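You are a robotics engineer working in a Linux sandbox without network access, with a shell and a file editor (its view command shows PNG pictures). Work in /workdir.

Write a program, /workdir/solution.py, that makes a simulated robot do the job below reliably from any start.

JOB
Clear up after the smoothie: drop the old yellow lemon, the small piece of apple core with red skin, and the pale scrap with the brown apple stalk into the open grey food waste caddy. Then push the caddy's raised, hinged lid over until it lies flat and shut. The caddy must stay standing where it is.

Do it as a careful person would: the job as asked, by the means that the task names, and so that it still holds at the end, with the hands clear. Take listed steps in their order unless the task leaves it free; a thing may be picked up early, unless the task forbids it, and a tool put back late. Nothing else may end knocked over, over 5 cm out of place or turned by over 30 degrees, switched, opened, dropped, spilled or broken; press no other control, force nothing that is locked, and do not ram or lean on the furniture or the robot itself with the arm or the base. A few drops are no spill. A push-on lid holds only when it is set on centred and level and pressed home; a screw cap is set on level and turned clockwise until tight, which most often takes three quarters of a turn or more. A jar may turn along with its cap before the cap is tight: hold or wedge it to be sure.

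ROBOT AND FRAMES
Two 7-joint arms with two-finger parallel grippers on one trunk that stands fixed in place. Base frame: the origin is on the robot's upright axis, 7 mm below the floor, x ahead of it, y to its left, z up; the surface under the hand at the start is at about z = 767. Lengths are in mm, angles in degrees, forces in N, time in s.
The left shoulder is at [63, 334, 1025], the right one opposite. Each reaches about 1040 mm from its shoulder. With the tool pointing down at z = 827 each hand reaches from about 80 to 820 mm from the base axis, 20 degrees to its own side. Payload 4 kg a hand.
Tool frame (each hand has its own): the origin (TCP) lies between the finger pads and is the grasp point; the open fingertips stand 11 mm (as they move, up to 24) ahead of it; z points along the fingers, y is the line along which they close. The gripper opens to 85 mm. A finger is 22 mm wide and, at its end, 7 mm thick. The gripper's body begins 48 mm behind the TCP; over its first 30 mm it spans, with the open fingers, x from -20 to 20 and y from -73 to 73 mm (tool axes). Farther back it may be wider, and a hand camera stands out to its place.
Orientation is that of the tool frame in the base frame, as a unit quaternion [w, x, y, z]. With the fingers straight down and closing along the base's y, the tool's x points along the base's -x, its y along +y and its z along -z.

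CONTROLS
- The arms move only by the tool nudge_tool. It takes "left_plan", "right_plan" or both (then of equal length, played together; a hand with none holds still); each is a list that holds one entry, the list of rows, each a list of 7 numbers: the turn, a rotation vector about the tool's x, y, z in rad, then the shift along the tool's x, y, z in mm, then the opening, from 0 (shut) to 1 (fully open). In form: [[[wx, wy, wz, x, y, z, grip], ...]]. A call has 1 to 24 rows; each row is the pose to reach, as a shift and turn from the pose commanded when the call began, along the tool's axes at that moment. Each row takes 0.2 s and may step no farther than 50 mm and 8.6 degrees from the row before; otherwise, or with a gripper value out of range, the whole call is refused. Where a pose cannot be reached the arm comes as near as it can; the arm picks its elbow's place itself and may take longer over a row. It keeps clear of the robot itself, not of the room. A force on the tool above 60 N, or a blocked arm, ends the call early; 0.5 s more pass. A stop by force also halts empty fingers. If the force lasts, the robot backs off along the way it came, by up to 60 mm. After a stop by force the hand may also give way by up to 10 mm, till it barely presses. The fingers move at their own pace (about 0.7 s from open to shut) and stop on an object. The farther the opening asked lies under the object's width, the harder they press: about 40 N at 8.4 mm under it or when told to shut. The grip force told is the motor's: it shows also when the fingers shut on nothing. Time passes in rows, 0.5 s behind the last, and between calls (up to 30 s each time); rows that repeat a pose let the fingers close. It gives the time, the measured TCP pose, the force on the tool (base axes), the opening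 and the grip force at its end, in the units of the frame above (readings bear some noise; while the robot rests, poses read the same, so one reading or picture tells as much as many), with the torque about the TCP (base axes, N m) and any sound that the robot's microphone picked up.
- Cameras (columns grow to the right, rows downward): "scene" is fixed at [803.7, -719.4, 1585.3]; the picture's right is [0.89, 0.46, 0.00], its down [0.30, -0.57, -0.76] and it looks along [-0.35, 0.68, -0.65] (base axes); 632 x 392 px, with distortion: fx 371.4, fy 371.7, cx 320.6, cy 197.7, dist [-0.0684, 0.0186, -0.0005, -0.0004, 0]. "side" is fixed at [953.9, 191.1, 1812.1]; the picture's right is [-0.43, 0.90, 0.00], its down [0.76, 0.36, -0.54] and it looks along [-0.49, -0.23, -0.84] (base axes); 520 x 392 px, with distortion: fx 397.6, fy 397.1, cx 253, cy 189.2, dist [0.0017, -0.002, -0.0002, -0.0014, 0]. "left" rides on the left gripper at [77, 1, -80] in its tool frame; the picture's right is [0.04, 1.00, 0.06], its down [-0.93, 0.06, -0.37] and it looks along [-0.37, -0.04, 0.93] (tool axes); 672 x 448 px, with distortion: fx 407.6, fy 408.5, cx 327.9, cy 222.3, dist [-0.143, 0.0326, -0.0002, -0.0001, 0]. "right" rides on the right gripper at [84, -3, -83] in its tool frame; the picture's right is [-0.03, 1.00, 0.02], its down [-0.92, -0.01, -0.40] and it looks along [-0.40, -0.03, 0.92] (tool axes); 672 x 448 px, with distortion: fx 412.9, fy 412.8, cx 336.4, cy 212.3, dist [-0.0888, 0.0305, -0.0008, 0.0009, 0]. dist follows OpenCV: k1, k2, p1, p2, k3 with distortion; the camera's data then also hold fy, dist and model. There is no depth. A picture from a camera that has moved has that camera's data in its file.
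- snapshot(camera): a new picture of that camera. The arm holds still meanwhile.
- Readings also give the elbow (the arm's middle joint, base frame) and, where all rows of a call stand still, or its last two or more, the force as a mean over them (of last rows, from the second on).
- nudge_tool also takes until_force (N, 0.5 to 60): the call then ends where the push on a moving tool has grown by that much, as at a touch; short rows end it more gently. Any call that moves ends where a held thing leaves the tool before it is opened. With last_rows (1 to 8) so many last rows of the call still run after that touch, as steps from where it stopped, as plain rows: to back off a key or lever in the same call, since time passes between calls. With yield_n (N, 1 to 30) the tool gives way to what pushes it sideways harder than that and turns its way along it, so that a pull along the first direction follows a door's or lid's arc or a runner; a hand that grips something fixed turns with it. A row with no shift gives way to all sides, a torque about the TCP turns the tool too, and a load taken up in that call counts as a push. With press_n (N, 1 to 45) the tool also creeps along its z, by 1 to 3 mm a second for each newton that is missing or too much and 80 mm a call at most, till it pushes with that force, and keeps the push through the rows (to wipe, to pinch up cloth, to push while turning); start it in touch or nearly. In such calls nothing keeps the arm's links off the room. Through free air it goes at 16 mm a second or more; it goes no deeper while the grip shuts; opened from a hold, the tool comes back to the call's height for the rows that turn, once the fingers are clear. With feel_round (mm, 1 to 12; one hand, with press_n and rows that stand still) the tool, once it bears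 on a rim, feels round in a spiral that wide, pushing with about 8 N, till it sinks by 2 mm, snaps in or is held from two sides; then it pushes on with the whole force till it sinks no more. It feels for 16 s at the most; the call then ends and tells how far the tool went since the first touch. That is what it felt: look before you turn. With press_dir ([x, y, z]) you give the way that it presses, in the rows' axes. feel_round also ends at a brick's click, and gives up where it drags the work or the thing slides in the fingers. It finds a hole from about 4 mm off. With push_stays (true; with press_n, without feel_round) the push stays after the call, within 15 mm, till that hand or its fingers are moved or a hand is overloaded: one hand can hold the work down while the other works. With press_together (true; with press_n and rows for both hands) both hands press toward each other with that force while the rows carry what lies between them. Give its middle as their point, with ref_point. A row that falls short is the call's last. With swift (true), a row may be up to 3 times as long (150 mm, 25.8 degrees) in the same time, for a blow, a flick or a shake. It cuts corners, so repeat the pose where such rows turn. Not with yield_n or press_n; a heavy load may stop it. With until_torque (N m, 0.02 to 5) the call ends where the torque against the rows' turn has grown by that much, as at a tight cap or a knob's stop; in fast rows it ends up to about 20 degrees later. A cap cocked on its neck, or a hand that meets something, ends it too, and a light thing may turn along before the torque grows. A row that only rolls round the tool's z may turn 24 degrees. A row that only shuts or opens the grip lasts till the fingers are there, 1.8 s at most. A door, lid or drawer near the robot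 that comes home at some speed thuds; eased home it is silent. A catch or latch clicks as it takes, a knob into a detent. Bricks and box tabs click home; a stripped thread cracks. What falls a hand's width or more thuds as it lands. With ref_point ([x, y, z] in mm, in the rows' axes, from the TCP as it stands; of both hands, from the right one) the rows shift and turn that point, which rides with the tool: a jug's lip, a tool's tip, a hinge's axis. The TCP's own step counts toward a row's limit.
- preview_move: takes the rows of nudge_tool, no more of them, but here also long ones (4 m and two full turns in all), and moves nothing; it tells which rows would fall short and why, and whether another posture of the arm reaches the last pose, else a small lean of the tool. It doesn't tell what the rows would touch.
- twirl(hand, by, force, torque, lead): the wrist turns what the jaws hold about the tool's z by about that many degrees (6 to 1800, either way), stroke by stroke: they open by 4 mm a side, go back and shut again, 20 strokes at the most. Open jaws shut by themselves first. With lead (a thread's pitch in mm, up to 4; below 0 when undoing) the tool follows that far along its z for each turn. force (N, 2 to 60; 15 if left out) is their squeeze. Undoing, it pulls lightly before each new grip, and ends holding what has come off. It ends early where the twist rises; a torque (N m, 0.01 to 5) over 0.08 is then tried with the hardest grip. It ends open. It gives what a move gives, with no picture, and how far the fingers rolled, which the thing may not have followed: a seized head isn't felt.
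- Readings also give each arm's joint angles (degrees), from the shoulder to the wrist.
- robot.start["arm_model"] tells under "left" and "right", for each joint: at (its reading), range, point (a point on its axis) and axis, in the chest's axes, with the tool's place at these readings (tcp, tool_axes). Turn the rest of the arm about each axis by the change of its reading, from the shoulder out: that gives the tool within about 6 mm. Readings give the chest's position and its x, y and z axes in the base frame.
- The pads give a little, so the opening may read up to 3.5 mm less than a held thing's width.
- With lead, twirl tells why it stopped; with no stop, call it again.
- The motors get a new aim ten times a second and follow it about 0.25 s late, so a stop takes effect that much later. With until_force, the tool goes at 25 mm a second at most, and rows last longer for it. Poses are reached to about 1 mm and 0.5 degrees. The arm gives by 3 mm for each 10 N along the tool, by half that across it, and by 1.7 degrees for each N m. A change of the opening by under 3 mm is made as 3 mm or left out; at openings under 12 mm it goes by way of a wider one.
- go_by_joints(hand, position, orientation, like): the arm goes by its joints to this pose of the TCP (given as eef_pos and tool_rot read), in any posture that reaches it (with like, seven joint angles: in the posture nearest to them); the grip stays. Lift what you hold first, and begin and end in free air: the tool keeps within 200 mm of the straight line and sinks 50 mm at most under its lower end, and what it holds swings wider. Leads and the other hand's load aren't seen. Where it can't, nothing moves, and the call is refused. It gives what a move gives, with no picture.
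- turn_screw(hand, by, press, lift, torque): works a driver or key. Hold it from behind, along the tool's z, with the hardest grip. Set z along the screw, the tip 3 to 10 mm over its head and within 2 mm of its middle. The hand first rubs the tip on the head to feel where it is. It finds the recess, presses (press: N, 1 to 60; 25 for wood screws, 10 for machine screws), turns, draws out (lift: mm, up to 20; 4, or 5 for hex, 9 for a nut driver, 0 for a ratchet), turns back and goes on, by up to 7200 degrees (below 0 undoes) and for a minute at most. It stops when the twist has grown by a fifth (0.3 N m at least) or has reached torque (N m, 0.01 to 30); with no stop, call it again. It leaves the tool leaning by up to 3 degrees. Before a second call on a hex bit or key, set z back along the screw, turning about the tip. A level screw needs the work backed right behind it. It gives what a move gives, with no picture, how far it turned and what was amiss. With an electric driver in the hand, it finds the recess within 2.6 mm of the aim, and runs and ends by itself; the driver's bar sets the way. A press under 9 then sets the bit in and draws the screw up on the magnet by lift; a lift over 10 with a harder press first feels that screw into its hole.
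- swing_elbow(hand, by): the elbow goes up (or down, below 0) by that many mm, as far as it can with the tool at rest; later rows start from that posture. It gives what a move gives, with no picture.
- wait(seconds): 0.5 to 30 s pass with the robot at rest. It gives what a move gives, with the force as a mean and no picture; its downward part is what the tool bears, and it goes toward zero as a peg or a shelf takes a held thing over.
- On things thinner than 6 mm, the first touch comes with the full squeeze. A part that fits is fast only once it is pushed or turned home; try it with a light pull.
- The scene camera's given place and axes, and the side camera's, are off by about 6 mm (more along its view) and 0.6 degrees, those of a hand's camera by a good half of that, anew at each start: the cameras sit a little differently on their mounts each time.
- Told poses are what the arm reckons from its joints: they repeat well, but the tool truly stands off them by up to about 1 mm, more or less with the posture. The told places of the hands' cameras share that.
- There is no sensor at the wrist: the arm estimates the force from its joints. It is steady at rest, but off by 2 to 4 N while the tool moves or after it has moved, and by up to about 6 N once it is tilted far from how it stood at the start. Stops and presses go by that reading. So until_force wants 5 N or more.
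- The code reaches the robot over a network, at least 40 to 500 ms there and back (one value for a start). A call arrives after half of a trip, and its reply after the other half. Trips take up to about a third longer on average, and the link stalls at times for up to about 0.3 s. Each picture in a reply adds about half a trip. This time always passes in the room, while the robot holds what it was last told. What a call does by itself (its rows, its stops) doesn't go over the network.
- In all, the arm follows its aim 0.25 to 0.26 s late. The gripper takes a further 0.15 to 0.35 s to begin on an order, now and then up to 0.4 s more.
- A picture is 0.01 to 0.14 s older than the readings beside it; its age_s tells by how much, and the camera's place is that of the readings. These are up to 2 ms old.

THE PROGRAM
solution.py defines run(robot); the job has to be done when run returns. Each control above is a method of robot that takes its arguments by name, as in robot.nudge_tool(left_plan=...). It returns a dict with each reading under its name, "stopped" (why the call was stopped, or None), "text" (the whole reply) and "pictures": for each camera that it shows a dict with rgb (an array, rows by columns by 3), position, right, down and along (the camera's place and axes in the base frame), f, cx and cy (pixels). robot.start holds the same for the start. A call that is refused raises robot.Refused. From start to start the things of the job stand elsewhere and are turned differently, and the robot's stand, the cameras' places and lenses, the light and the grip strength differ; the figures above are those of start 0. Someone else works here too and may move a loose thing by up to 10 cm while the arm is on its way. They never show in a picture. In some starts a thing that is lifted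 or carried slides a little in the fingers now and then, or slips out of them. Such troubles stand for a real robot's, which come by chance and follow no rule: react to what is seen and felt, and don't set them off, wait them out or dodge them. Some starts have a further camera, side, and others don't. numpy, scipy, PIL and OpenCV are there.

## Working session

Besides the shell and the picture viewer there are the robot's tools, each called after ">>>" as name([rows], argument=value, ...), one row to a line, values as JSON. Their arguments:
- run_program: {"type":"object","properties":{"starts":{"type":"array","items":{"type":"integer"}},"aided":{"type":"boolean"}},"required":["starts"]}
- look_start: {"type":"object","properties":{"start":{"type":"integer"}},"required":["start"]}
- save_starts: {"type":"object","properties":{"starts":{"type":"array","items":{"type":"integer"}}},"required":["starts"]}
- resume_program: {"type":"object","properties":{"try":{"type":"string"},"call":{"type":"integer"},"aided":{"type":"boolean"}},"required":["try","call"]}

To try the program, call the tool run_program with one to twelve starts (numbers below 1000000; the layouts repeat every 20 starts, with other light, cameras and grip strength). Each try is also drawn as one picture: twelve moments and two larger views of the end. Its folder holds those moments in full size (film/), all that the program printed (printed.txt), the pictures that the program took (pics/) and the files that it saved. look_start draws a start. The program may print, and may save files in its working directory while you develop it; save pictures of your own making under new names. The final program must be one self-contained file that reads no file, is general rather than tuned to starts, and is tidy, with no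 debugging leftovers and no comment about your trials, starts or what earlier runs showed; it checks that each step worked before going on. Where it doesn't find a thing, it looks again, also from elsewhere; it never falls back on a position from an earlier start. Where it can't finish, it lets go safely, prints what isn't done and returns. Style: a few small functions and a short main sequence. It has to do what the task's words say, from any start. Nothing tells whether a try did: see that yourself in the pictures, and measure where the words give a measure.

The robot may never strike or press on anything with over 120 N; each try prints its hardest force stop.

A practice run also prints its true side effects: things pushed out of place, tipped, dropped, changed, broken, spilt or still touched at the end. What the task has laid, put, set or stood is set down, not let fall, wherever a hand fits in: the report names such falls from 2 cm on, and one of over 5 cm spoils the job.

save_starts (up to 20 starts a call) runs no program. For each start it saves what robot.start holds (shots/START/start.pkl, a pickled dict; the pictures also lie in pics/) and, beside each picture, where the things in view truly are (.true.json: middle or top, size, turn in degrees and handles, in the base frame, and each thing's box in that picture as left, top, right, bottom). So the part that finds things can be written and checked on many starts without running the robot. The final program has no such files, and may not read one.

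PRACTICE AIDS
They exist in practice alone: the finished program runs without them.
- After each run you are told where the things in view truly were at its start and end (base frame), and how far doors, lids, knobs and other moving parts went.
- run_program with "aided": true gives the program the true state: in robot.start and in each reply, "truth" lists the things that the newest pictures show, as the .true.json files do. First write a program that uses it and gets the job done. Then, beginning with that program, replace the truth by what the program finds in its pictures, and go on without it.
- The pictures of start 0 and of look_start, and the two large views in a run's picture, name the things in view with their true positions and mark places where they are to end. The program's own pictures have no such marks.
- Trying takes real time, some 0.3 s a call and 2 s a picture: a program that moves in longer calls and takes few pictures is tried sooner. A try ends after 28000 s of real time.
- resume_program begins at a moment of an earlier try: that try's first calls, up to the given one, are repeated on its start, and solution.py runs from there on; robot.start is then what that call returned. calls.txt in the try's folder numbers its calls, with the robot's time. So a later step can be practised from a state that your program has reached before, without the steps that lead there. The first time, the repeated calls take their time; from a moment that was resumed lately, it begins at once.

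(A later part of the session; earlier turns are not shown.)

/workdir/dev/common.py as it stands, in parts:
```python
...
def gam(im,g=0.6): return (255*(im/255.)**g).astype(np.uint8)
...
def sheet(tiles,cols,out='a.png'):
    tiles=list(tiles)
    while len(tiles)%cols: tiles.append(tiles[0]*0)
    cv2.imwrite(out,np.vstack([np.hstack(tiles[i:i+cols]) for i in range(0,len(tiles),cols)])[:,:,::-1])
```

>>> run_program(starts=[300,301,302,303,304,305,306,307,308,309,310,311])

```text
start 300: the program ran to its end; ended at 497 s after 202 calls; force stops 0; side effects: none; picture: runs/041_start300/film.png
truly, at the start (base frame, mm): apple core scrap middle [795.0, 35.0, 780.0], turned -29.0 degrees; caddy top [477.0, -249.0, 771.0], turned -102.0 degrees; apple stalk scrap middle [684.0, 103.0, 778.0], turned 100.0 degrees; lemon middle [461.0, 208.0, 794.0], turned -98.0 degrees; food waste caddy lid middle [567.0, -268.0, 1051.0], turned to 85.0 degrees (shut 0.0, open 108.0); apple piece middle [548.0, 299.0, 933.0], turned 131.0 degrees; food waste caddy handle middle [568.0, -269.0, 919.0], turned to -94.0 degrees (shut -94.0, open 94.0); raspberry middle [562.0, 298.0, 936.0], turned 176.0 degrees; apple piece middle [581.0, 309.0, 943.0], turned 56.0 degrees; food waste caddy middle [477.0, -249.0, 860.0], turned -102.0 degrees
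truly, at the end (base frame, mm): apple core scrap middle [452.0, -322.0, 774.0], turned 39.0 degrees; apple stalk scrap middle [472.0, -280.0, 775.0], turned 95.0 degrees; lemon middle [497.0, -246.0, 798.0], turned 139.0 degrees; food waste caddy lid middle [477.0, -249.0, 961.0], turned to -0.0 degrees (shut 0.0, open 108.0)
truly, parts that move: food waste caddy lid turns from 0 (shut) to 108 (open) degrees: 85 at the start, -0 to 85 on the way, -0 at the end; food waste caddy handle turns from -94 (shut) to 94 (open) degrees: -94 at the start, -94 to -94 on the way, -94 at the end; steel tall-cup rotor turns from 0 (shut) to 360 (open) degrees: -0 at the start, -0 to -0 on the way, -0 at the end

start 301: the program ran to its end; ended at 473 s after 207 calls; force stops 0; side effects: none; picture: runs/041_start301/film.png
truly, at the start (base frame, mm): apple core scrap middle [688.0, 257.0, 770.0], turned -100.0 degrees; apple stalk scrap middle [732.0, 389.0, 768.0], turned -69.0 degrees; lemon middle [399.0, 321.0, 786.0], turned -13.0 degrees; food waste caddy lid middle [688.0, -287.0, 1021.0], turned to 85.0 degrees (shut 0.0, open 108.0)
truly, at the end (base frame, mm): apple core scrap middle [602.0, -192.0, 767.0], turned -52.0 degrees; apple stalk scrap middle [668.0, -264.0, 764.0], turned 116.0 degrees; lemon middle [581.0, -274.0, 789.0], turned -41.0 degrees; food waste caddy lid middle [614.0, -243.0, 937.0], turned to -0.0 degrees (shut 0.0, open 108.0)
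truly, parts that move: food waste caddy lid turns from 0 (shut) to 108 (open) degrees: 85 at the start, -0 to 85 on the way, -0 at the end; food waste caddy handle turns from -94 (shut) to 94 (open) degrees: -94 at the start, -94 to -94 on the way, -94 at the end

start 302: the program ran to its end; ended at 528 s after 234 calls; force stops 0; side effects: none; picture: runs/041_start302/film.png
truly, at the start (base frame, mm): apple core scrap middle [728.0, 221.0, 770.0], turned -80.0 degrees; caddy top [565.0, -210.0, 760.0], turned 167.0 degrees; apple stalk scrap middle [925.0, 137.0, 767.0], turned -51.0 degrees; lemon middle [402.0, 75.0, 783.0], turned -72.0 degrees; food waste caddy lid middle [544.0, -305.0, 1055.0], turned to 85.0 degrees (shut 0.0, open 108.0); food waste caddy handle middle [544.0, -306.0, 917.0], turned to -94.0 degrees (shut -94.0, open 94.0)
truly, at the end (base frame, mm): apple core scrap middle [487.0, -183.0, 767.0], turned 9.0 degrees; apple stalk scrap middle [513.0, -199.0, 765.0], turned -120.0 degrees; lemon middle [620.0, -201.0, 787.0], turned -153.0 degrees; food waste caddy lid middle [566.0, -209.0, 961.0], turned to -0.0 degrees (shut 0.0, open 108.0)
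truly, parts that move: food waste caddy lid turns from 0 (shut) to 108 (open) degrees: 85 at the start, -0 to 85 on the way, -0 at the end; food waste caddy handle turns from -94 (shut) to 94 (open) degrees: -94 at the start, -94 to -94 on the way, -94 at the end; steel tall-cup rotor turns from 0 (shut) to 360 (open) degrees: -0 at the start, -0 to -0 on the way, -0 at the end

start 303: the program ran to its end; ended at 468 s after 209 calls; force stops 0; side effects: none; picture: runs/041_start303/film.png
truly, at the start (base frame, mm): apple core scrap middle [660.0, 281.0, 764.0], turned 80.0 degrees; caddy top [517.0, -237.0, 755.0], turned -76.0 degrees; apple stalk scrap middle [722.0, 288.0, 762.0], turned -79.0 degrees; lemon middle [528.0, -33.0, 778.0], turned 53.0 degrees; food waste caddy lid middle [610.0, -215.0, 1043.0], turned to 85.0 degrees (shut 0.0, open 108.0); food waste caddy handle middle [611.0, -215.0, 908.0], turned to -94.0 degrees (shut -94.0, open 94.0)
truly, at the end (base frame, mm): apple core scrap middle [516.0, -193.0, 761.0], turned 142.0 degrees; caddy top [518.0, -237.0, 755.0], turned -76.0 degrees; apple stalk scrap middle [573.0, -260.0, 759.0], turned -126.0 degrees; lemon middle [500.0, -273.0, 782.0], turned 102.0 degrees; food waste caddy lid middle [517.0, -237.0, 951.0], turned to -0.0 degrees (shut 0.0, open 108.0)
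truly, parts that move: food waste caddy lid turns from 0 (shut) to 108 (open) degrees: 85 at the start, -0 to 85 on the way, -0 at the end; food waste caddy handle turns from -94 (shut) to 94 (open) degrees: -94 at the start, -94 to -94 on the way, -94 at the end

start 304: the program ran to its end; ended at 628 s after 262 calls; force stops 0; side effects: none; picture: runs/041_start304/film.png
truly, at the start (base frame, mm): apple core scrap middle [698.0, 408.0, 780.0], turned 39.0 degrees; apple stalk scrap middle [612.0, 209.0, 779.0], turned 32.0 degrees; lemon middle [292.0, 309.0, 796.0], turned -109.0 degrees; food waste caddy lid middle [485.0, -123.0, 1048.0], turned to 85.0 degrees (shut 0.0, open 108.0); food waste caddy handle middle [485.0, -122.0, 918.0], turned to -94.0 degrees (shut -94.0, open 94.0)
truly, at the end (base frame, mm): apple core scrap middle [584.0, -259.0, 783.0], turned 54.0 degrees; apple stalk scrap middle [533.0, -158.0, 776.0], turned -81.0 degrees; lemon middle [618.0, -144.0, 798.0], turned 130.0 degrees; food waste caddy lid middle [563.0, -173.0, 960.0], turned to -0.0 degrees (shut 0.0, open 108.0); apple piece middle [533.0, 482.0, 941.0], turned -85.0 degrees; apple piece middle [512.0, 452.0, 938.0], turned -80.0 degrees; apple piece middle [554.0, 445.0, 944.0], turned 61.0 degrees; apple piece middle [522.0, 432.0, 933.0], turned 136.0 degrees; raspberry middle [536.0, 432.0, 937.0], turned -179.0 degrees; apple piece middle [554.0, 463.0, 937.0], turned -85.0 degrees; raspberry middle [540.0, 451.0, 930.0], turned -77.0 degrees; raspberry middle [533.0, 467.0, 924.0], turned 62.0 degrees; raspberry middle [527.0, 451.0, 920.0], turned 47.0 degrees
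truly, parts that move: food waste caddy lid turns from 0 (shut) to 108 (open) degrees: 85 at the start, -0 to 85 on the way, -0 at the end; food waste caddy handle turns from -94 (shut) to 94 (open) degrees: -94 at the start, -94 to -94 on the way, -94 at the end; steel tall-cup rotor turns from 0 (shut) to 360 (open) degrees: -0 at the start, -0 to -0 on the way, -0 at the end

start 305: the program ran to its end; ended at 522 s after 223 calls; force stops 0; side effects: none; picture: runs/041_start305/film.png
truly, at the start (base frame, mm): apple core scrap middle [967.0, 180.0, 770.0], turned 29.0 degrees; caddy top [440.0, 4.0, 761.0], turned -95.0 degrees; apple stalk scrap middle [856.0, 275.0, 768.0], turned -75.0 degrees; lemon middle [540.0, 205.0, 787.0], turned 46.0 degrees; food waste caddy lid middle [536.0, -5.0, 1054.0], turned to 85.0 degrees (shut 0.0, open 108.0); food waste caddy handle middle [537.0, -5.0, 916.0], turned to -94.0 degrees (shut -94.0, open 94.0); food waste caddy middle [440.0, 4.0, 854.0], turned -95.0 degrees
truly, at the end (base frame, mm): apple core scrap middle [801.0, 467.0, 763.0], turned 38.0 degrees; apple stalk scrap middle [491.0, -36.0, 764.0], turned -19.0 degrees; lemon middle [400.0, 50.0, 788.0], turned -93.0 degrees; food waste caddy lid middle [439.0, 4.0, 960.0], turned to -0.0 degrees (shut 0.0, open 108.0)
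truly, parts that move: food waste caddy lid turns from 0 (shut) to 108 (open) degrees: 85 at the start, -0 to 85 on the way, -0 at the end; food waste caddy handle turns from -94 (shut) to 94 (open) degrees: -94 at the start, -94 to -94 on the way, -94 at the end; steel tall-cup rotor turns from 0 (shut) to 360 (open) degrees: -0 at the start, -0 to -0 on the way, -0 at the end

start 306: the program ran to its end; ended at 571 s after 245 calls; force stops 0; side effects: core scrap on the floor; picture: runs/041_start306/film.png
truly, at the start (base frame, mm): apple core scrap middle [905.0, 43.0, 765.0], turned -128.0 degrees; caddy top [626.0, -340.0, 755.0], turned -19.0 degrees; apple stalk scrap middle [977.0, 121.0, 762.0], turned -76.0 degrees; lemon middle [540.0, -145.0, 778.0], turned -132.0 degrees; food waste caddy lid middle [657.0, -248.0, 1051.0], turned to 85.0 degrees (shut 0.0, open 108.0)
truly, at the end (base frame, mm): apple core scrap middle [714.0, -1361.0, -2.0], turned 90.0 degrees; apple stalk scrap middle [688.0, -334.0, 759.0], turned -91.0 degrees; lemon middle [600.0, -334.0, 783.0], turned 71.0 degrees; food waste caddy lid middle [626.0, -341.0, 956.0], turned to -0.0 degrees (shut 0.0, open 108.0)
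truly, parts that move: food waste caddy lid turns from 0 (shut) to 108 (open) degrees: 85 at the start, -0 to 85 on the way, -0 at the end; food waste caddy handle turns from -94 (shut) to 94 (open) degrees: -94 at the start, -94 to -94 on the way, -94 at the end; steel tall-cup rotor turns from 0 (shut) to 360 (open) degrees: -0 at the start, -0 to -0 on the way, -0 at the end

start 307: the program ran to its end; ended at 568 s after 221 calls; force stops 0; side effects: none; picture: runs/041_start307/film.png
truly, at the start (base frame, mm): apple core scrap middle [838.0, 25.0, 773.0], turned 8.0 degrees; caddy top [557.0, -382.0, 763.0], turned 89.0 degrees; apple stalk scrap middle [890.0, -87.0, 771.0], turned -30.0 degrees; lemon middle [601.0, 8.0, 786.0], turned -88.0 degrees; food waste caddy lid middle [468.0, -380.0, 1034.0], turned to 85.0 degrees (shut 0.0, open 108.0); food waste caddy handle middle [467.0, -379.0, 906.0], turned to -94.0 degrees (shut -94.0, open 94.0)
truly, at the end (base frame, mm): apple core scrap middle [564.0, -411.0, 766.0], turned -17.0 degrees; caddy top [556.0, -382.0, 763.0], turned 88.0 degrees; apple stalk scrap middle [527.0, -348.0, 766.0], turned -3.0 degrees; lemon middle [531.0, -408.0, 790.0], turned -71.0 degrees; food waste caddy lid middle [557.0, -382.0, 947.0], turned to -0.0 degrees (shut 0.0, open 108.0)
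truly, parts that move: food waste caddy lid turns from 0 (shut) to 108 (open) degrees: 85 at the start, -0 to 85 on the way, -0 at the end; food waste caddy handle turns from -94 (shut) to 94 (open) degrees: -94 at the start, -94 to -94 on the way, -94 at the end; steel tall-cup rotor turns from 0 (shut) to 360 (open) degrees: -0 at the start, -0 to -0 on the way, -0 at the end

start 308: the program ran to its end; ended at 510 s after 215 calls; force stops 0; side effects: none; picture: runs/041_start308/film.png
truly, at the start (base frame, mm): apple core scrap middle [927.0, 97.0, 778.0], turned 46.0 degrees; apple stalk scrap middle [921.0, -80.0, 776.0], turned -53.0 degrees; lemon middle [534.0, 122.0, 794.0], turned 146.0 degrees; food waste caddy lid middle [510.0, -270.0, 1030.0], turned to 85.0 degrees (shut 0.0, open 108.0); food waste caddy handle middle [510.0, -269.0, 907.0], turned to -94.0 degrees (shut -94.0, open 94.0)
truly, at the end (base frame, mm): apple core scrap middle [594.0, -282.0, 771.0], turned 42.0 degrees; apple stalk scrap middle [577.0, -301.0, 773.0], turned 130.0 degrees; lemon middle [574.0, -346.0, 798.0], turned -107.0 degrees; food waste caddy lid middle [558.0, -343.0, 946.0], turned to -0.0 degrees (shut 0.0, open 108.0)
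truly, parts that move: food waste caddy lid turns from 0 (shut) to 108 (open) degrees: 85 at the start, -0 to 85 on the way, -0 at the end; food waste caddy handle turns from -94 (shut) to 94 (open) degrees: -94 at the start, -94 to -94 on the way, -94 at the end; steel tall-cup rotor turns from 0 (shut) to 360 (open) degrees: -0 at the start, -0 to -0 on the way, -0 at the end

start 309: the program ran to its end; ended at 504 s after 218 calls; force stops 0; side effects: none; picture: runs/041_start309/film.png
truly, at the start (base frame, mm): apple core scrap middle [813.0, 251.0, 766.0], turned -20.0 degrees; apple stalk scrap middle [835.0, 95.0, 765.0], turned -59.0 degrees; lemon middle [421.0, 115.0, 780.0], turned 169.0 degrees; food waste caddy lid middle [522.0, -252.0, 1032.0], turned to 85.0 degrees (shut 0.0, open 108.0); food waste caddy handle middle [521.0, -253.0, 903.0], turned to -94.0 degrees (shut -94.0, open 94.0)
truly, at the end (base frame, mm): apple core scrap middle [591.0, -207.0, 763.0], turned 167.0 degrees; apple stalk scrap middle [643.0, -232.0, 766.0], turned -9.0 degrees; lemon middle [611.0, -167.0, 780.0], turned -105.0 degrees; food waste caddy lid middle [607.0, -215.0, 944.0], turned to -0.0 degrees (shut 0.0, open 108.0)
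truly, parts that move: food waste caddy lid turns from 0 (shut) to 108 (open) degrees: 85 at the start, -0 to 85.1 on the way, -0 at the end; food waste caddy handle turns from -94 (shut) to 94 (open) degrees: -94 at the start, -94 to -94 on the way, -94 at the end; steel tall-cup rotor turns from 0 (shut) to 360 (open) degrees: -0 at the start, -0 to -0 on the way, -0 at the end

start 310: the program ran to its end; ended at 627 s after 228 calls; force stops 0; side effects: none; picture: runs/041_start310/film.png
truly, at the start (base frame, mm): apple core scrap middle [874.0, 143.0, 779.0], turned -76.0 degrees; caddy top [777.0, -239.0, 770.0], turned -6.0 degrees; apple stalk scrap middle [726.0, 167.0, 777.0], turned -46.0 degrees; lemon middle [353.0, 270.0, 793.0], turned -132.0 degrees; food waste caddy lid middle [788.0, -142.0, 1067.0], turned to 85.0 degrees (shut 0.0, open 108.0); tall blender cup middle [599.0, 372.0, 885.0], turned 173.0 degrees
truly, at the end (base frame, mm): apple stalk scrap middle [723.0, -170.0, 773.0], turned 99.0 degrees; lemon middle [847.0, -203.0, 794.0], turned 118.0 degrees; food waste caddy lid middle [777.0, -239.0, 972.0], turned to -0.0 degrees (shut 0.0, open 108.0)
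truly, parts that move: food waste caddy lid turns from 0 (shut) to 108 (open) degrees: 85 at the start, -0 to 85 on the way, -0 at the end; food waste caddy handle turns from -94 (shut) to 94 (open) degrees: -94 at the start, -94 to -94 on the way, -94 at the end; steel tall-cup rotor turns from 0 (shut) to 360 (open) degrees: -0 at the start, -0 to -0 on the way, -0 at the end

start 311: the program ran to its end; ended at 471 s after 212 calls; force stops 0; side effects: none; picture: runs/041_start311/film.png
truly, at the start (base frame, mm): apple core scrap middle [828.0, 112.0, 775.0], turned -3.0 degrees; caddy top [536.0, -109.0, 766.0], turned -99.0 degrees; apple stalk scrap middle [806.0, 222.0, 773.0], turned 74.0 degrees; lemon middle [651.0, 127.0, 788.0], turned -99.0 degrees; food waste caddy lid middle [632.0, -124.0, 1062.0], turned to 85.0 degrees (shut 0.0, open 108.0); apple piece middle [680.0, 314.0, 932.0], turned -87.0 degrees; apple piece middle [687.0, 294.0, 927.0], turned 129.0 degrees; apple piece middle [679.0, 330.0, 910.0], turned -88.0 degrees; apple piece middle [703.0, 341.0, 935.0], turned -91.0 degrees; raspberry middle [701.0, 292.0, 931.0], turned 175.0 degrees; tall blender cup middle [702.0, 317.0, 882.0], turned 168.0 degrees
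truly, at the end (base frame, mm): apple core scrap middle [541.0, -54.0, 769.0], turned 151.0 degrees; apple stalk scrap middle [597.0, -70.0, 775.0], turned -22.0 degrees; lemon middle [548.0, -115.0, 792.0], turned -176.0 degrees; food waste caddy lid middle [535.0, -109.0, 967.0], turned to -0.0 degrees (shut 0.0, open 108.0)
truly, parts that move: food waste caddy lid turns from 0 (shut) to 108 (open) degrees: 85 at the start, -0 to 85 on the way, -0 at the end; food waste caddy handle turns from -94 (shut) to 94 (open) degrees: -94 at the start, -94 to -94 on the way, -94 at the end
```

```bash
cd /workdir/runs; for s in 300 301 302 303 304 305 306 307 308 309 310 311; do echo "== $s: $(cat 041_start$s/printed.txt | tr '\n' '|')"; done; ls 041_start305 041_start305/pics | head -80
```

```text
== 300: 
== 301: 
== 302: 
== 303: 
== 304: 
== 305: 
== 306: 
== 307: 
== 308: 
== 309: 
== 310: 
== 311: 
041_start305:
calls.txt
film
film.png
pics
printed.txt
solution.py

041_start305/pics:
000_left.json
000_left.png
000_right.json
000_right.png
000_scene.json
000_scene.png
000_side.json
000_side.png
022_left.json
022_left.png
024_left.json
024_left.png
030_left.json
030_left.png
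035_right.json
035_right.png
038_right.json
038_right.png
043_right.json
043_right.png
044_scene.json
044_scene.png
061_scene.json
061_scene.png
068_left.json
068_left.png
071_left.json
071_left.png
105_left.json
105_left.png
106_right.json
106_right.png
107_scene.json
107_scene.png
122_left.json
122_left.png
127_left.json
127_left.png
147_left.json
147_left.png
148_right.json
148_right.png
149_scene.json
149_scene.png
164_left.json
164_left.png
167_left.json
167_left.png
185_left.json
185_left.png
186_right.json
186_right.png
187_scene.json
187_scene.png
201_left.json
201_left.png
203_left.json
203_left.png
208_left.json
208_left.png
212_right.json
212_right.png
214_right.json
214_right.png
219_right.json
219_right.png
220_scene.json
220_scene.png
225_left.json
225_left.png
226_right.json
```

```bash
cd /workdir/runs; sed -n 1,400p 041_start306/calls.txt | cut -c1-200 | sed -n 85,150p
```

```text
85 190.7 s snapshot
86 197.1 s nudge_tool
87 198.4 s nudge_tool
88 200.2 s nudge_tool
89 206.6 s go_by_joints
90 211.3 s go_by_joints
91 212.5 s nudge_tool
92 220.7 s go_by_joints
93 223.3 s go_by_joints
94 225.3 s go_by_joints
95 227.5 s go_by_joints
96 228.3 s nudge_tool
97 228.3 s snapshot
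98 229.3 s nudge_tool
99 231.7 s nudge_tool
100 231.7 s snapshot
101 234.2 s nudge_tool
102 237.8 s nudge_tool
103 239.3 s nudge_tool
104 241.2 s nudge_tool
105 242.4 s nudge_tool
106 243.7 s nudge_tool
107 245.1 s nudge_tool
108 246.5 s nudge_tool
109 248.1 s nudge_tool
110 250.6 s nudge_tool
111 252.0 s nudge_tool
112 253.7 s nudge_tool
113 260.1 s go_by_joints
114 262.0 s go_by_joints
115 265.7 s go_by_joints
116 266.5 s nudge_tool
117 266.5 s snapshot
118 266.6 s snapshot
119 266.8 s snapshot
120 273.1 s nudge_tool
121 274.7 s nudge_tool
122 276.5 s nudge_tool
123 282.9 s go_by_joints
124 287.6 s go_by_joints
125 289.4 s nudge_tool
126 298.2 s go_by_joints
127 300.9 s go_by_joints
128 303.9 s go_by_joints
129 306.1 s go_by_joints
130 308.6 s go_by_joints
131 309.4 s nudge_tool
132 309.4 s snapshot
133 310.5 s nudge_tool
134 312.3 s nudge_tool
135 312.3 s snapshot
136 315.0 s nudge_tool
137 318.4 s nudge_tool
138 319.8 s nudge_tool
139 321.1 s nudge_tool
140 322.6 s nudge_tool
141 324.1 s nudge_tool
142 325.8 s nudge_tool
143 327.5 s nudge_tool
144 330.1 s nudge_tool
145 331.4 s nudge_tool
146 335.7 s go_by_joints
147 337.2 s go_by_joints
148 338.9 s go_by_joints
149 339.6 s nudge_tool
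150 343.9 s nudge_tool
```

```bash
cd /workdir/runs; ls 041_start306/pics/*.png | xargs -n1 basename | tr '\n' ' '; echo; ls 041_start310/pics/*.png | xargs -n1 basename | tr '\n' ' '; echo; grep -n snapshot 041_start305/calls.txt | tr '\n' ';'; echo; grep snapshot 041_start306/calls.txt | tr '\n' ';'; cat ../dev/show.py
```

```text
000_left.png 000_right.png 000_scene.png 000_side.png 017_left.png 020_left.png 025_left.png 031_right.png 033_right.png 039_right.png 040_scene.png 059_scene.png 065_right.png 069_right.png 105_left.png 106_right.png 107_scene.png 121_right.png 124_right.png 144_left.png 145_right.png 146_scene.png 161_left.png 164_left.png 196_right.png 199_right.png 217_left.png 218_right.png 219_scene.png 229_left.png 231_left.png 235_left.png 240_right.png 242_right.png 246_right.png 247_scene.png 254_left.png 255_right.png 256_scene.png 264_left.png 265_right.png 266_scene.png 269_right.png 
000_left.png 000_right.png 000_scene.png 000_side.png 020_left.png 022_left.png 026_left.png 032_right.png 034_right.png 040_right.png 041_scene.png 058_scene.png 064_right.png 068_right.png 095_left.png 096_right.png 097_scene.png 110_left.png 114_left.png 144_right.png 147_right.png 164_left.png 165_right.png 166_scene.png 178_right.png 182_right.png 198_left.png 199_right.png 200_scene.png 210_left.png 212_left.png 216_left.png 221_right.png 223_right.png 227_right.png 228_scene.png 234_left.png 235_right.png 236_scene.png 244_left.png 245_right.png 246_scene.png 250_right.png 
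16:16 38.8 s snapshot;18:18 41.7 s snapshot;22:22 51.3 s snapshot;26:26 61.3 s snapshot;28:28 64.4 s snapshot;32:32 74.2 s snapshot;33:33 78.4 s snapshot;46:46 118.6 s snapshot;51:51 147.1 s snapshot;54:54 150.0 s snapshot;83:83 206.4 s snapshot;84:84 206.7 s snapshot;85:85 206.9 s snapshot;98:98 244.0 s snapshot;102:102 250.5 s snapshot;120:120 287.8 s snapshot;121:121 288.0 s snapshot;122:122 288.3 s snapshot;135:135 323.3 s snapshot;138:138 326.2 s snapshot;154:154 359.9 s snapshot;155:155 360.1 s snapshot;156:156 360.4 s snapshot;169:169 392.9 s snapshot;171:171 396.6 s snapshot;175:175 406.7 s snapshot;179:179 416.8 s snapshot;181:181 420.6 s snapshot;185:185 431.1 s snapshot;186:186 431.3 s snapshot;191:191 448.3 s snapshot;192:192 448.6 s snapshot;193:193 448.8 s snapshot;199:199 467.6 s snapshot;200:200 467.8 s snapshot;201:201 468.1 s snapshot;206:206 477.4 s snapshot;
13 29.2 s snapshot;15 32.7 s snapshot;19 42.5 s snapshot;23 52.2 s snapshot;25 54.9 s snapshot;29 64.3 s snapshot;30 68.6 s snapshot;44 109.3 s snapshot;49 135.2 s snapshot;52 137.6 s snapshot;83 190.5 s snapshot;84 190.6 s snapshot;85 190.7 s snapshot;97 228.3 s snapshot;100 231.7 s snapshot;117 266.5 s snapshot;118 266.6 s snapshot;119 266.8 s snapshot;132 309.4 s snapshot;135 312.3 s snapshot;163 378.5 s snapshot;166 381.3 s snapshot;181 422.9 s snapshot;182 423.0 s snapshot;183 423.1 s snapshot;192 454.1 s snapshot;194 457.5 s snapshot;198 467.2 s snapshot;202 477.0 s snapshot;204 480.7 s snapshot;208 490.9 s snapshot;209 491.0 s snapshot;216 511.4 s snapshot;217 511.5 s snapshot;218 511.6 s snapshot;226 533.0 s snapshot;227 533.2 s snapshot;228 533.3 s snapshot;231 538.5 s snapshot;import sys
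from common import *
tiles=[]
for a in sys.argv[2:]:
    d,ks=a.split(':'); start,P=pickle.load(open(glob.glob(f'/workdir/runs/*{d}/views.pkl')[-1],'rb'))
    for k in ks.split(','):
        im=cv2.resize(gam(np.asarray(P[int(k)]['pic']['rgb']),.7),(672,448)); cv2.putText(im,f'{d}:{k}',(5,18),0,.6,(255,0,255),2); tiles.append(im)
sheet(tiles,int(sys.argv[1]))
```

View /workdir/runs/041_start306/film.png

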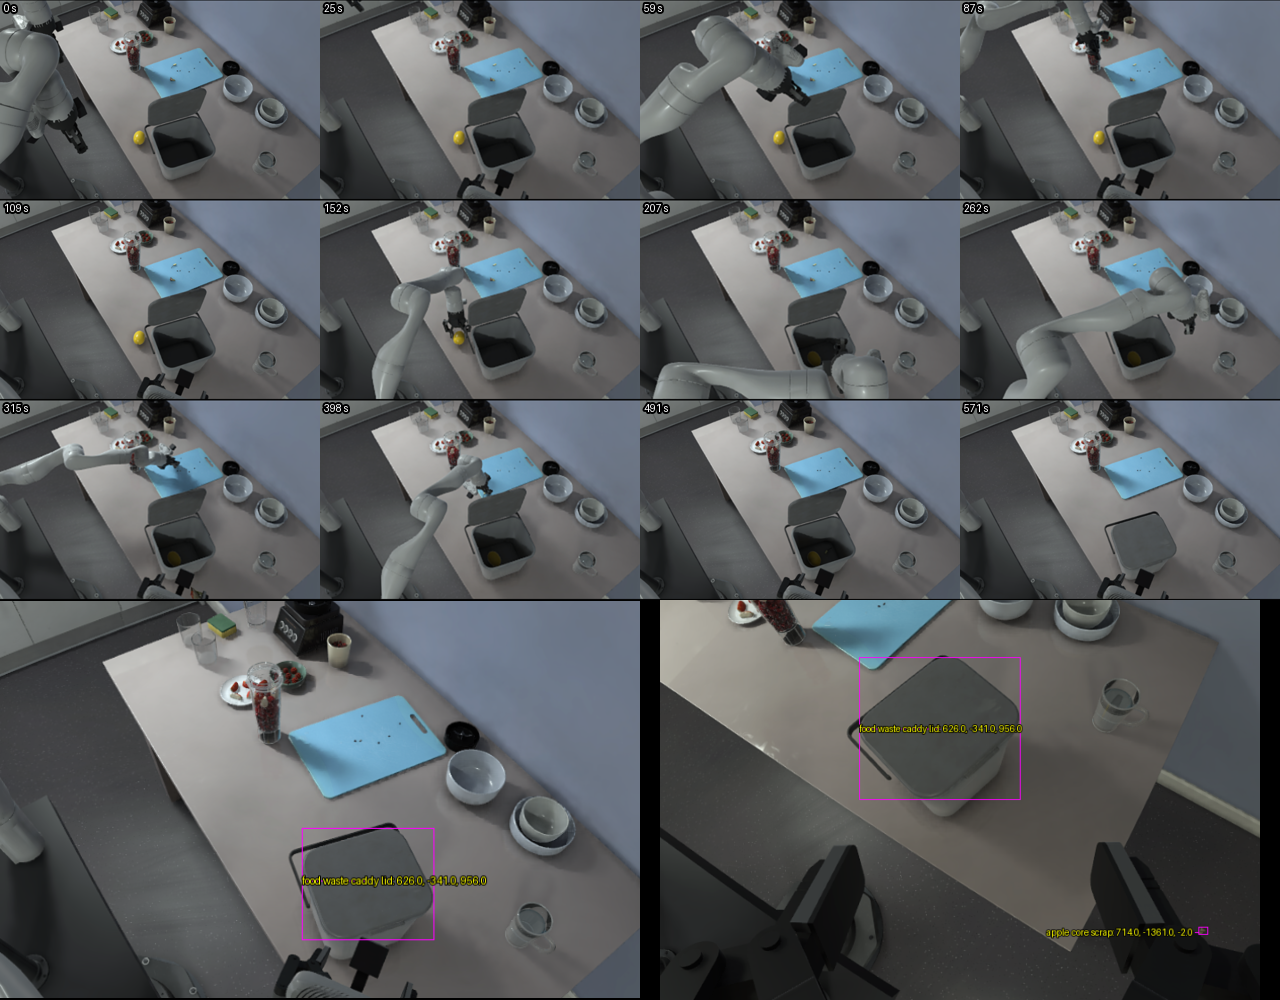

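```bash
cd /workdir/dev; cat > pp.py <<'E'
import sys,glob,cv2,numpy as np
from common import *
tiles=[]
for a in sys.argv[2:]:
    d,ks=a.split(':')
    D=glob.glob(f'/workdir/runs/*{d}')[-1]
    for k in ks.split(','):
        f=glob.glob(f'{D}/pics/{int(k):03d}_*.png')[0]
        im=cv2.resize(gam(cv2.imread(f)[...,::-1].copy(),.7),(672,448)); cv2.putText(im,f'{d}:{f.split("/")[-1]}',(5,18),0,.6,(255,0,255),2); tiles.append(im)
sheet(tiles,int(sys.argv[1]))
E
grep -n "def sheet" -A8 common.py; python3 pp.py 3 041_start306:124,145,146 041_start305:127,147,149 041_start310:147,165,166
```

```text
43:def sheet(tiles,cols,out='a.png'):
44-    tiles=list(tiles)
45-    while len(tiles)%cols: tiles.append(tiles[0]*0)
46-    cv2.imwrite(out,np.vstack([np.hstack(tiles[i:i+cols]) for i in range(0,len(tiles),cols)])[:,:,::-1])
```

View /workdir/dev/a.png

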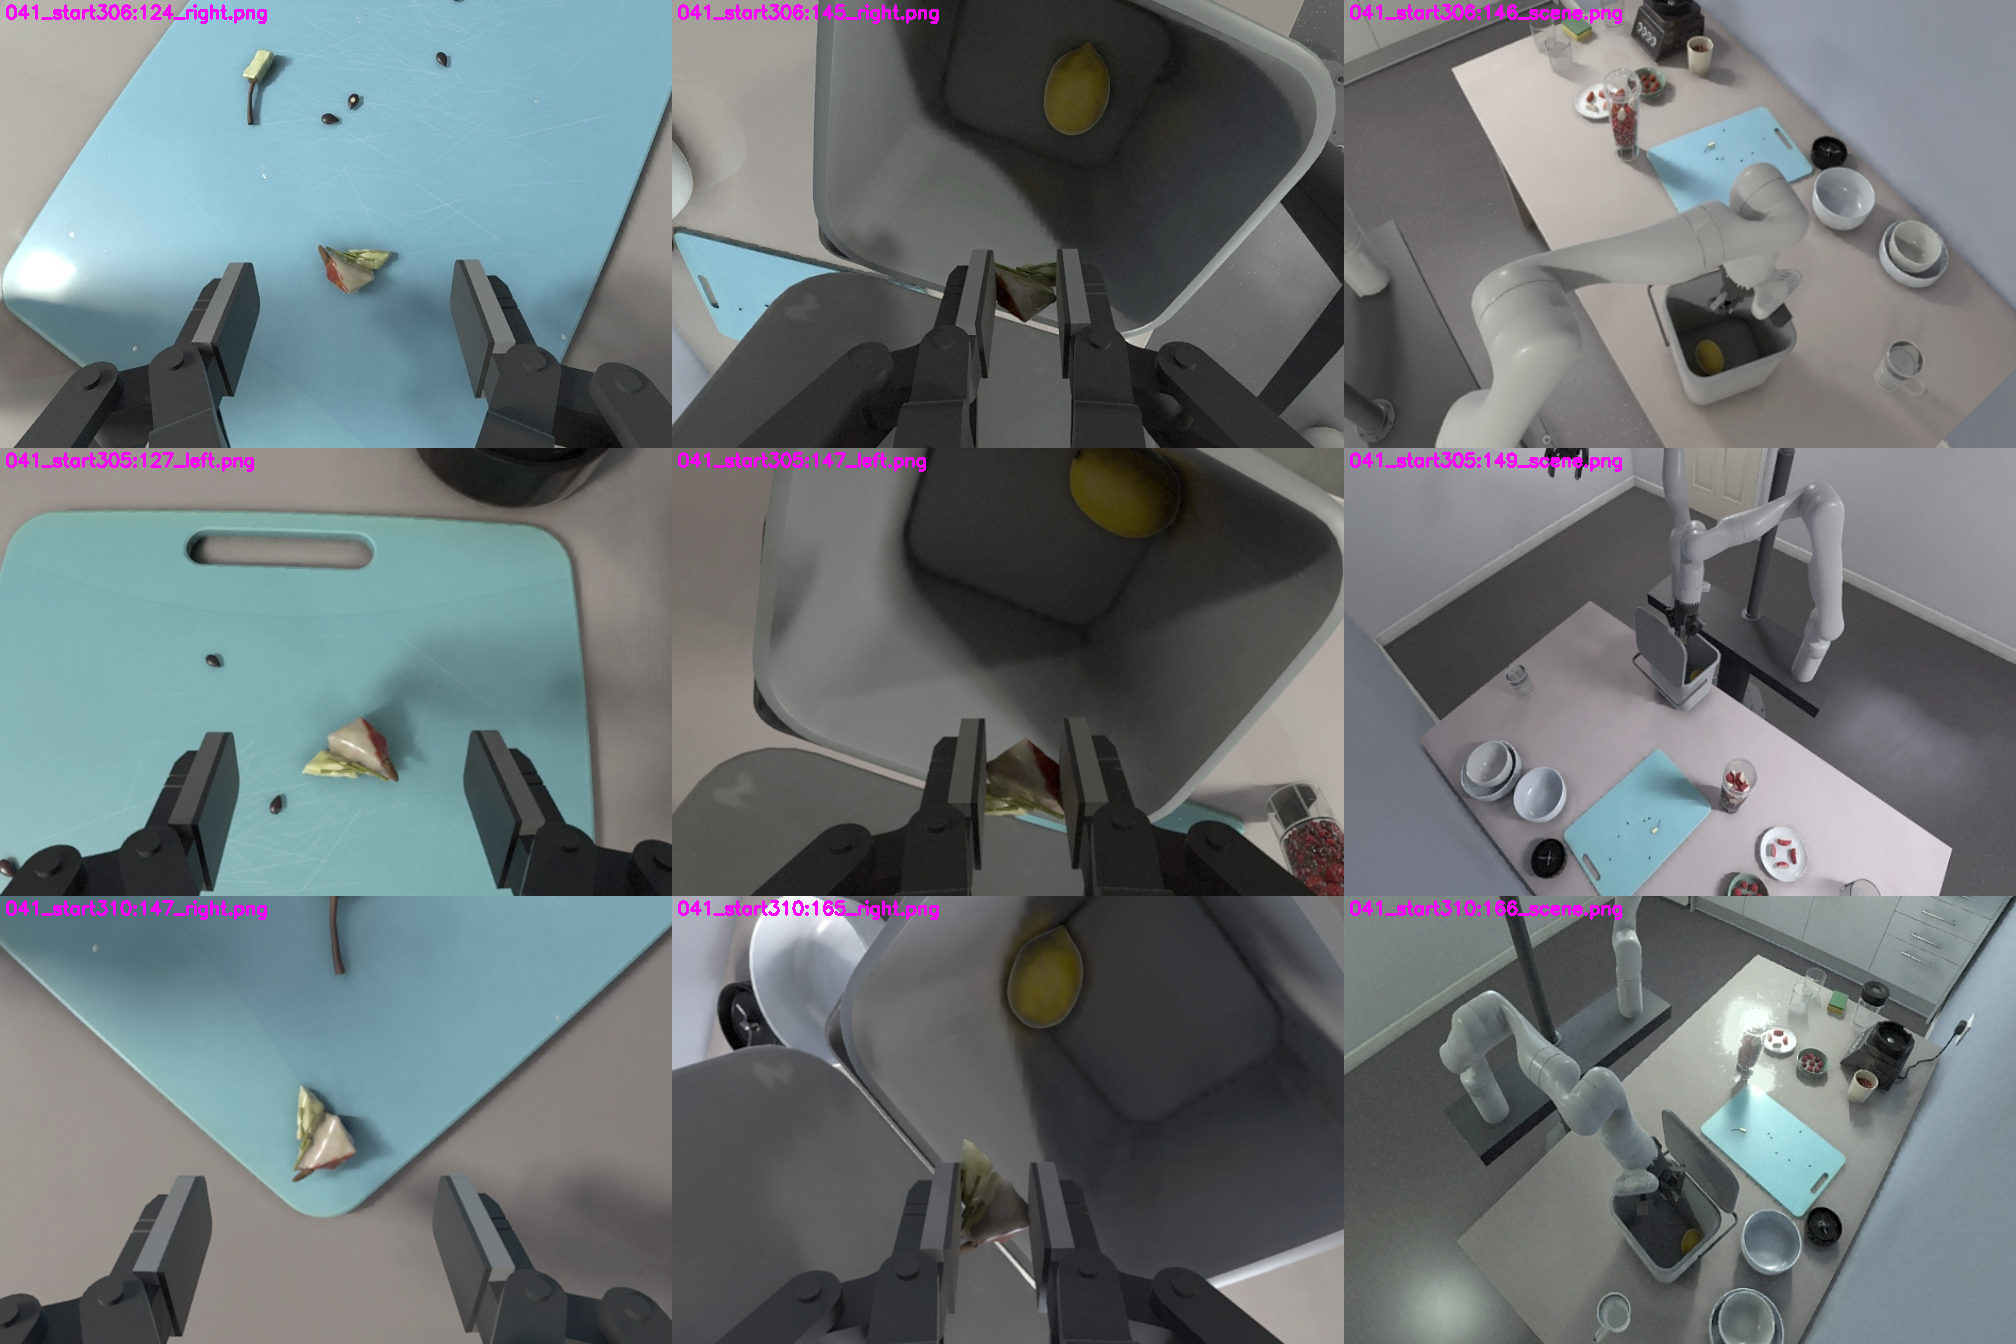

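```bash
cd /workdir/dev; sed -n 118,128p ../runs/041_start305/calls.txt; cat > ../solution.py <<'E'
import numpy as np
def run(robot):
    s=robot.start
    hand='left' if s['left_eef_pos'][2]<s['right_eef_pos'][2] else 'right'
    def st(r,t): print(t,r[hand+'_eef_pos'],r[hand+'_opening'],r[hand+'_grasp_force'],[l for l in r['text'].splitlines() if l.startswith('heard')])
    st(s,'start')
    robot.snapshot(camera=hand)
    r=robot.nudge_tool(**{hand+'_plan':[[[0,0,0,0,0,0,50/85]]*2]}); st(r,'open')
    robot.snapshot(camera=hand)
    r=robot.wait(seconds=3); st(r,'wait')
    robot.snapshot(camera=hand)
E
```

```text
118 286.8 s go_by_joints
119 287.6 s nudge_tool
120 287.8 s snapshot
121 288.0 s snapshot
122 288.3 s snapshot
123 294.8 s nudge_tool
124 296.4 s nudge_tool
125 298.3 s nudge_tool
126 301.4 s go_by_joints
127 304.2 s go_by_joints
128 306.1 s go_by_joints
```

>>> resume_program(try="041_start306", call=120)

```text
start 306: the program ran to its end; ended at 279 s after 5 calls; force stops 0; side effects: core scrap is still touched; picture: runs/042_start306/film.png
truly, at the start (base frame, mm): apple core scrap middle [905.0, 43.0, 765.0], turned -128.0 degrees; caddy top [626.0, -340.0, 755.0], turned -19.0 degrees; apple stalk scrap middle [977.0, 121.0, 762.0], turned -76.0 degrees; lemon middle [540.0, -145.0, 778.0], turned -132.0 degrees; food waste caddy lid middle [657.0, -248.0, 1051.0], turned to 85.0 degrees (shut 0.0, open 108.0)
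truly, at the end (base frame, mm): apple core scrap middle [609.0, -344.0, 902.0], turned 142.0 degrees; caddy top [626.0, -340.0, 755.0], turned -19.0 degrees; apple stalk scrap middle [977.0, 121.0, 762.0], turned -76.0 degrees; lemon middle [600.0, -334.0, 783.0], turned 71.0 degrees; food waste caddy lid middle [657.0, -249.0, 1051.0], turned to 85.0 degrees (shut 0.0, open 108.0); food waste caddy middle [626.0, -340.0, 850.0], turned -19.0 degrees; food waste caddy handle middle [658.0, -247.0, 912.0], turned to -94.0 degrees (shut -94.0, open 94.0); glass mug middle [891.0, -620.0, 807.0], turned -94.0 degrees
truly, parts that move: food waste caddy lid turns from 0 (shut) to 108 (open) degrees: 85 at the start, 85 to 85 on the way, 85 at the end; food waste caddy handle turns from -94 (shut) to 94 (open) degrees: -94 at the start, -94 to -94 on the way, -94 at the end; steel tall-cup rotor turns from 0 (shut) to 360 (open) degrees: -0 at the start, -0 to -0 on the way, -0 at the end
start [624.2, -347.7, 925.9] 22.4 14.9 []
open [624.1, -347.8, 926.2] 50.4 0.0 []
wait [624.1, -347.8, 926.3] 50.4 0.0 []
```

```bash
cd /workdir/dev; cp final_candidate_A.py ../solution.py; ls ../runs/042_start306/pics/*.png | tail -5; python3 - <<'E'
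import glob,cv2,numpy as np
from common import *
fs=sorted(glob.glob('/workdir/runs/042_start306/pics/*right.png'))[-3:]
t=[cv2.resize(gam(cv2.imread(f)[...,::-1].copy(),.55)[180:420,200:520],None,fx=2,fy=2,interpolation=cv2.INTER_CUBIC) for f in fs]
sheet(t,3)
E
```

```text
../runs/042_start306/pics/150_right.png
../runs/042_start306/pics/152_right.png
../runs/042_start306/pics/155_right.png
```

View /workdir/dev/a.png

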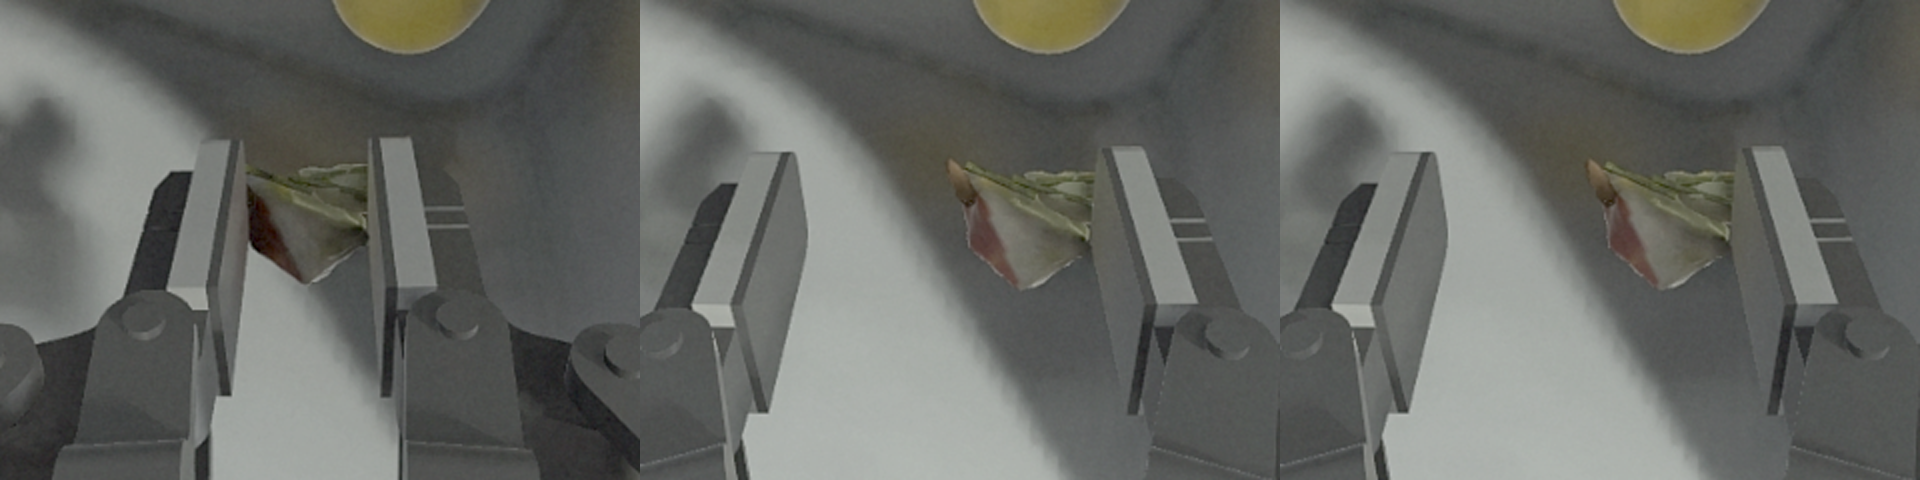

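```bash
cd /workdir/dev
cat > x5.py <<'E'
import numpy as np
def run(robot):
    s=robot.start
    hand='left' if s['left_eef_pos'][2]<s['right_eef_pos'][2] else 'right'
    def st(r,t):
        q=robot.snapshot(camera=hand)
        c=[x for x in q['truth'] if 'core' in str(x)] if isinstance(q['truth'],list) else {k:v for k,v in q['truth'].items()}
        print(t,r['clock'],r[hand+'_eef_pos'],r[hand+'_opening'],r[hand+'_grasp_force'],[l for l in r['text'].splitlines() if l.startswith('heard')],str(c)[:140])
    def n(rows,**k): return robot.nudge_tool(**{hand+'_plan':[rows]},**k)
    def g(o): return n([[0,0,0,0,0,0,o/85]]*2)
    st(g(50),'open')
    st(robot.wait(seconds=10),'wait')
    st(robot.wait(seconds=20),'wait')
    st(g(85),'wide')
    st(robot.wait(seconds=5),'wait')
    st(g(40),'40')
    st(g(85),'wide')
E
cp x5.py ../solution.py
```

```text
(no output)
```

>>> resume_program(try="041_start306", call=120, aided=true)

```text
start 306: the program ran to its end; ended at 318 s after 14 calls; force stops 0; side effects: core scrap is still touched; picture: runs/043_start306/film.png
truly, at the start (base frame, mm): apple core scrap middle [905.0, 43.0, 765.0], turned -128.0 degrees; caddy top [626.0, -340.0, 755.0], turned -19.0 degrees; apple stalk scrap middle [977.0, 121.0, 762.0], turned -76.0 degrees; lemon middle [540.0, -145.0, 778.0], turned -132.0 degrees; food waste caddy lid middle [657.0, -248.0, 1051.0], turned to 85.0 degrees (shut 0.0, open 108.0)
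truly, at the end (base frame, mm): apple core scrap middle [591.0, -346.0, 911.0], turned 142.0 degrees; caddy top [626.0, -340.0, 755.0], turned -19.0 degrees; apple stalk scrap middle [977.0, 121.0, 762.0], turned -76.0 degrees; lemon middle [600.0, -334.0, 783.0], turned 71.0 degrees; food waste caddy lid middle [657.0, -249.0, 1051.0], turned to 85.0 degrees (shut 0.0, open 108.0); food waste caddy middle [626.0, -340.0, 850.0], turned -19.0 degrees; food waste caddy handle middle [658.0, -247.0, 912.0], turned to -94.0 degrees (shut -94.0, open 94.0); glass mug middle [891.0, -620.0, 807.0], turned -94.0 degrees
truly, parts that move: food waste caddy lid turns from 0 (shut) to 108 (open) degrees: 85 at the start, 85 to 85 on the way, 85 at the end; food waste caddy handle turns from -94 (shut) to 94 (open) degrees: -94 at the start, -94 to -94 on the way, -94 at the end
open 274.7 [624.1, -347.8, 926.2] 50.4 0.1 [] [{'name': 'apple core scrap', 'centre': [609.0, -344.0, 902.0], 'size': [27.0, 33.0, 13.0], 'yaw': 142.0, 'tilt': 50, 'foot_top_z': [883.0, 
wait 285.4 [624.1, -347.8, 926.2] 50.4 0.0 [] [{'name': 'apple core scrap', 'centre': [609.0, -344.0, 902.0], 'size': [27.0, 33.0, 13.0], 'yaw': 142.0, 'tilt': 50, 'foot_top_z': [883.0, 
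wait 306.1 [624.1, -347.8, 926.2] 50.4 0.0 [] [{'name': 'apple core scrap', 'centre': [609.0, -344.0, 902.0], 'size': [27.0, 33.0, 13.0], 'yaw': 142.0, 'tilt': 50, 'foot_top_z': [883.0, 
wide 308.0 [624.1, -347.8, 926.2] 85.1 0.0 [] [{'name': 'apple core scrap', 'centre': [591.0, -346.0, 911.0], 'size': [27.0, 33.0, 13.0], 'yaw': 142.0, 'tilt': 50, 'foot_top_z': [891.0, 
wait 313.6 [624.1, -347.8, 926.2] 85.1 0.1 [] [{'name': 'apple core scrap', 'centre': [591.0, -346.0, 911.0], 'size': [27.0, 33.0, 13.0], 'yaw': 142.0, 'tilt': 50, 'foot_top_z': [891.0, 
40 315.5 [624.1, -347.8, 926.2] 40.0 0.0 [] [{'name': 'apple core scrap', 'centre': [614.0, -343.0, 901.0], 'size': [27.0, 33.0, 13.0], 'yaw': 142.0, 'tilt': 50, 'foot_top_z': [882.0, 
wide 317.5 [624.1, -347.8, 926.2] 85.1 0.0 [] [{'name': 'apple core scrap', 'centre': [591.0, -346.0, 911.0], 'size': [27.0, 33.0, 13.0], 'yaw': 142.0, 'tilt': 50, 'foot_top_z': [891.0,
```

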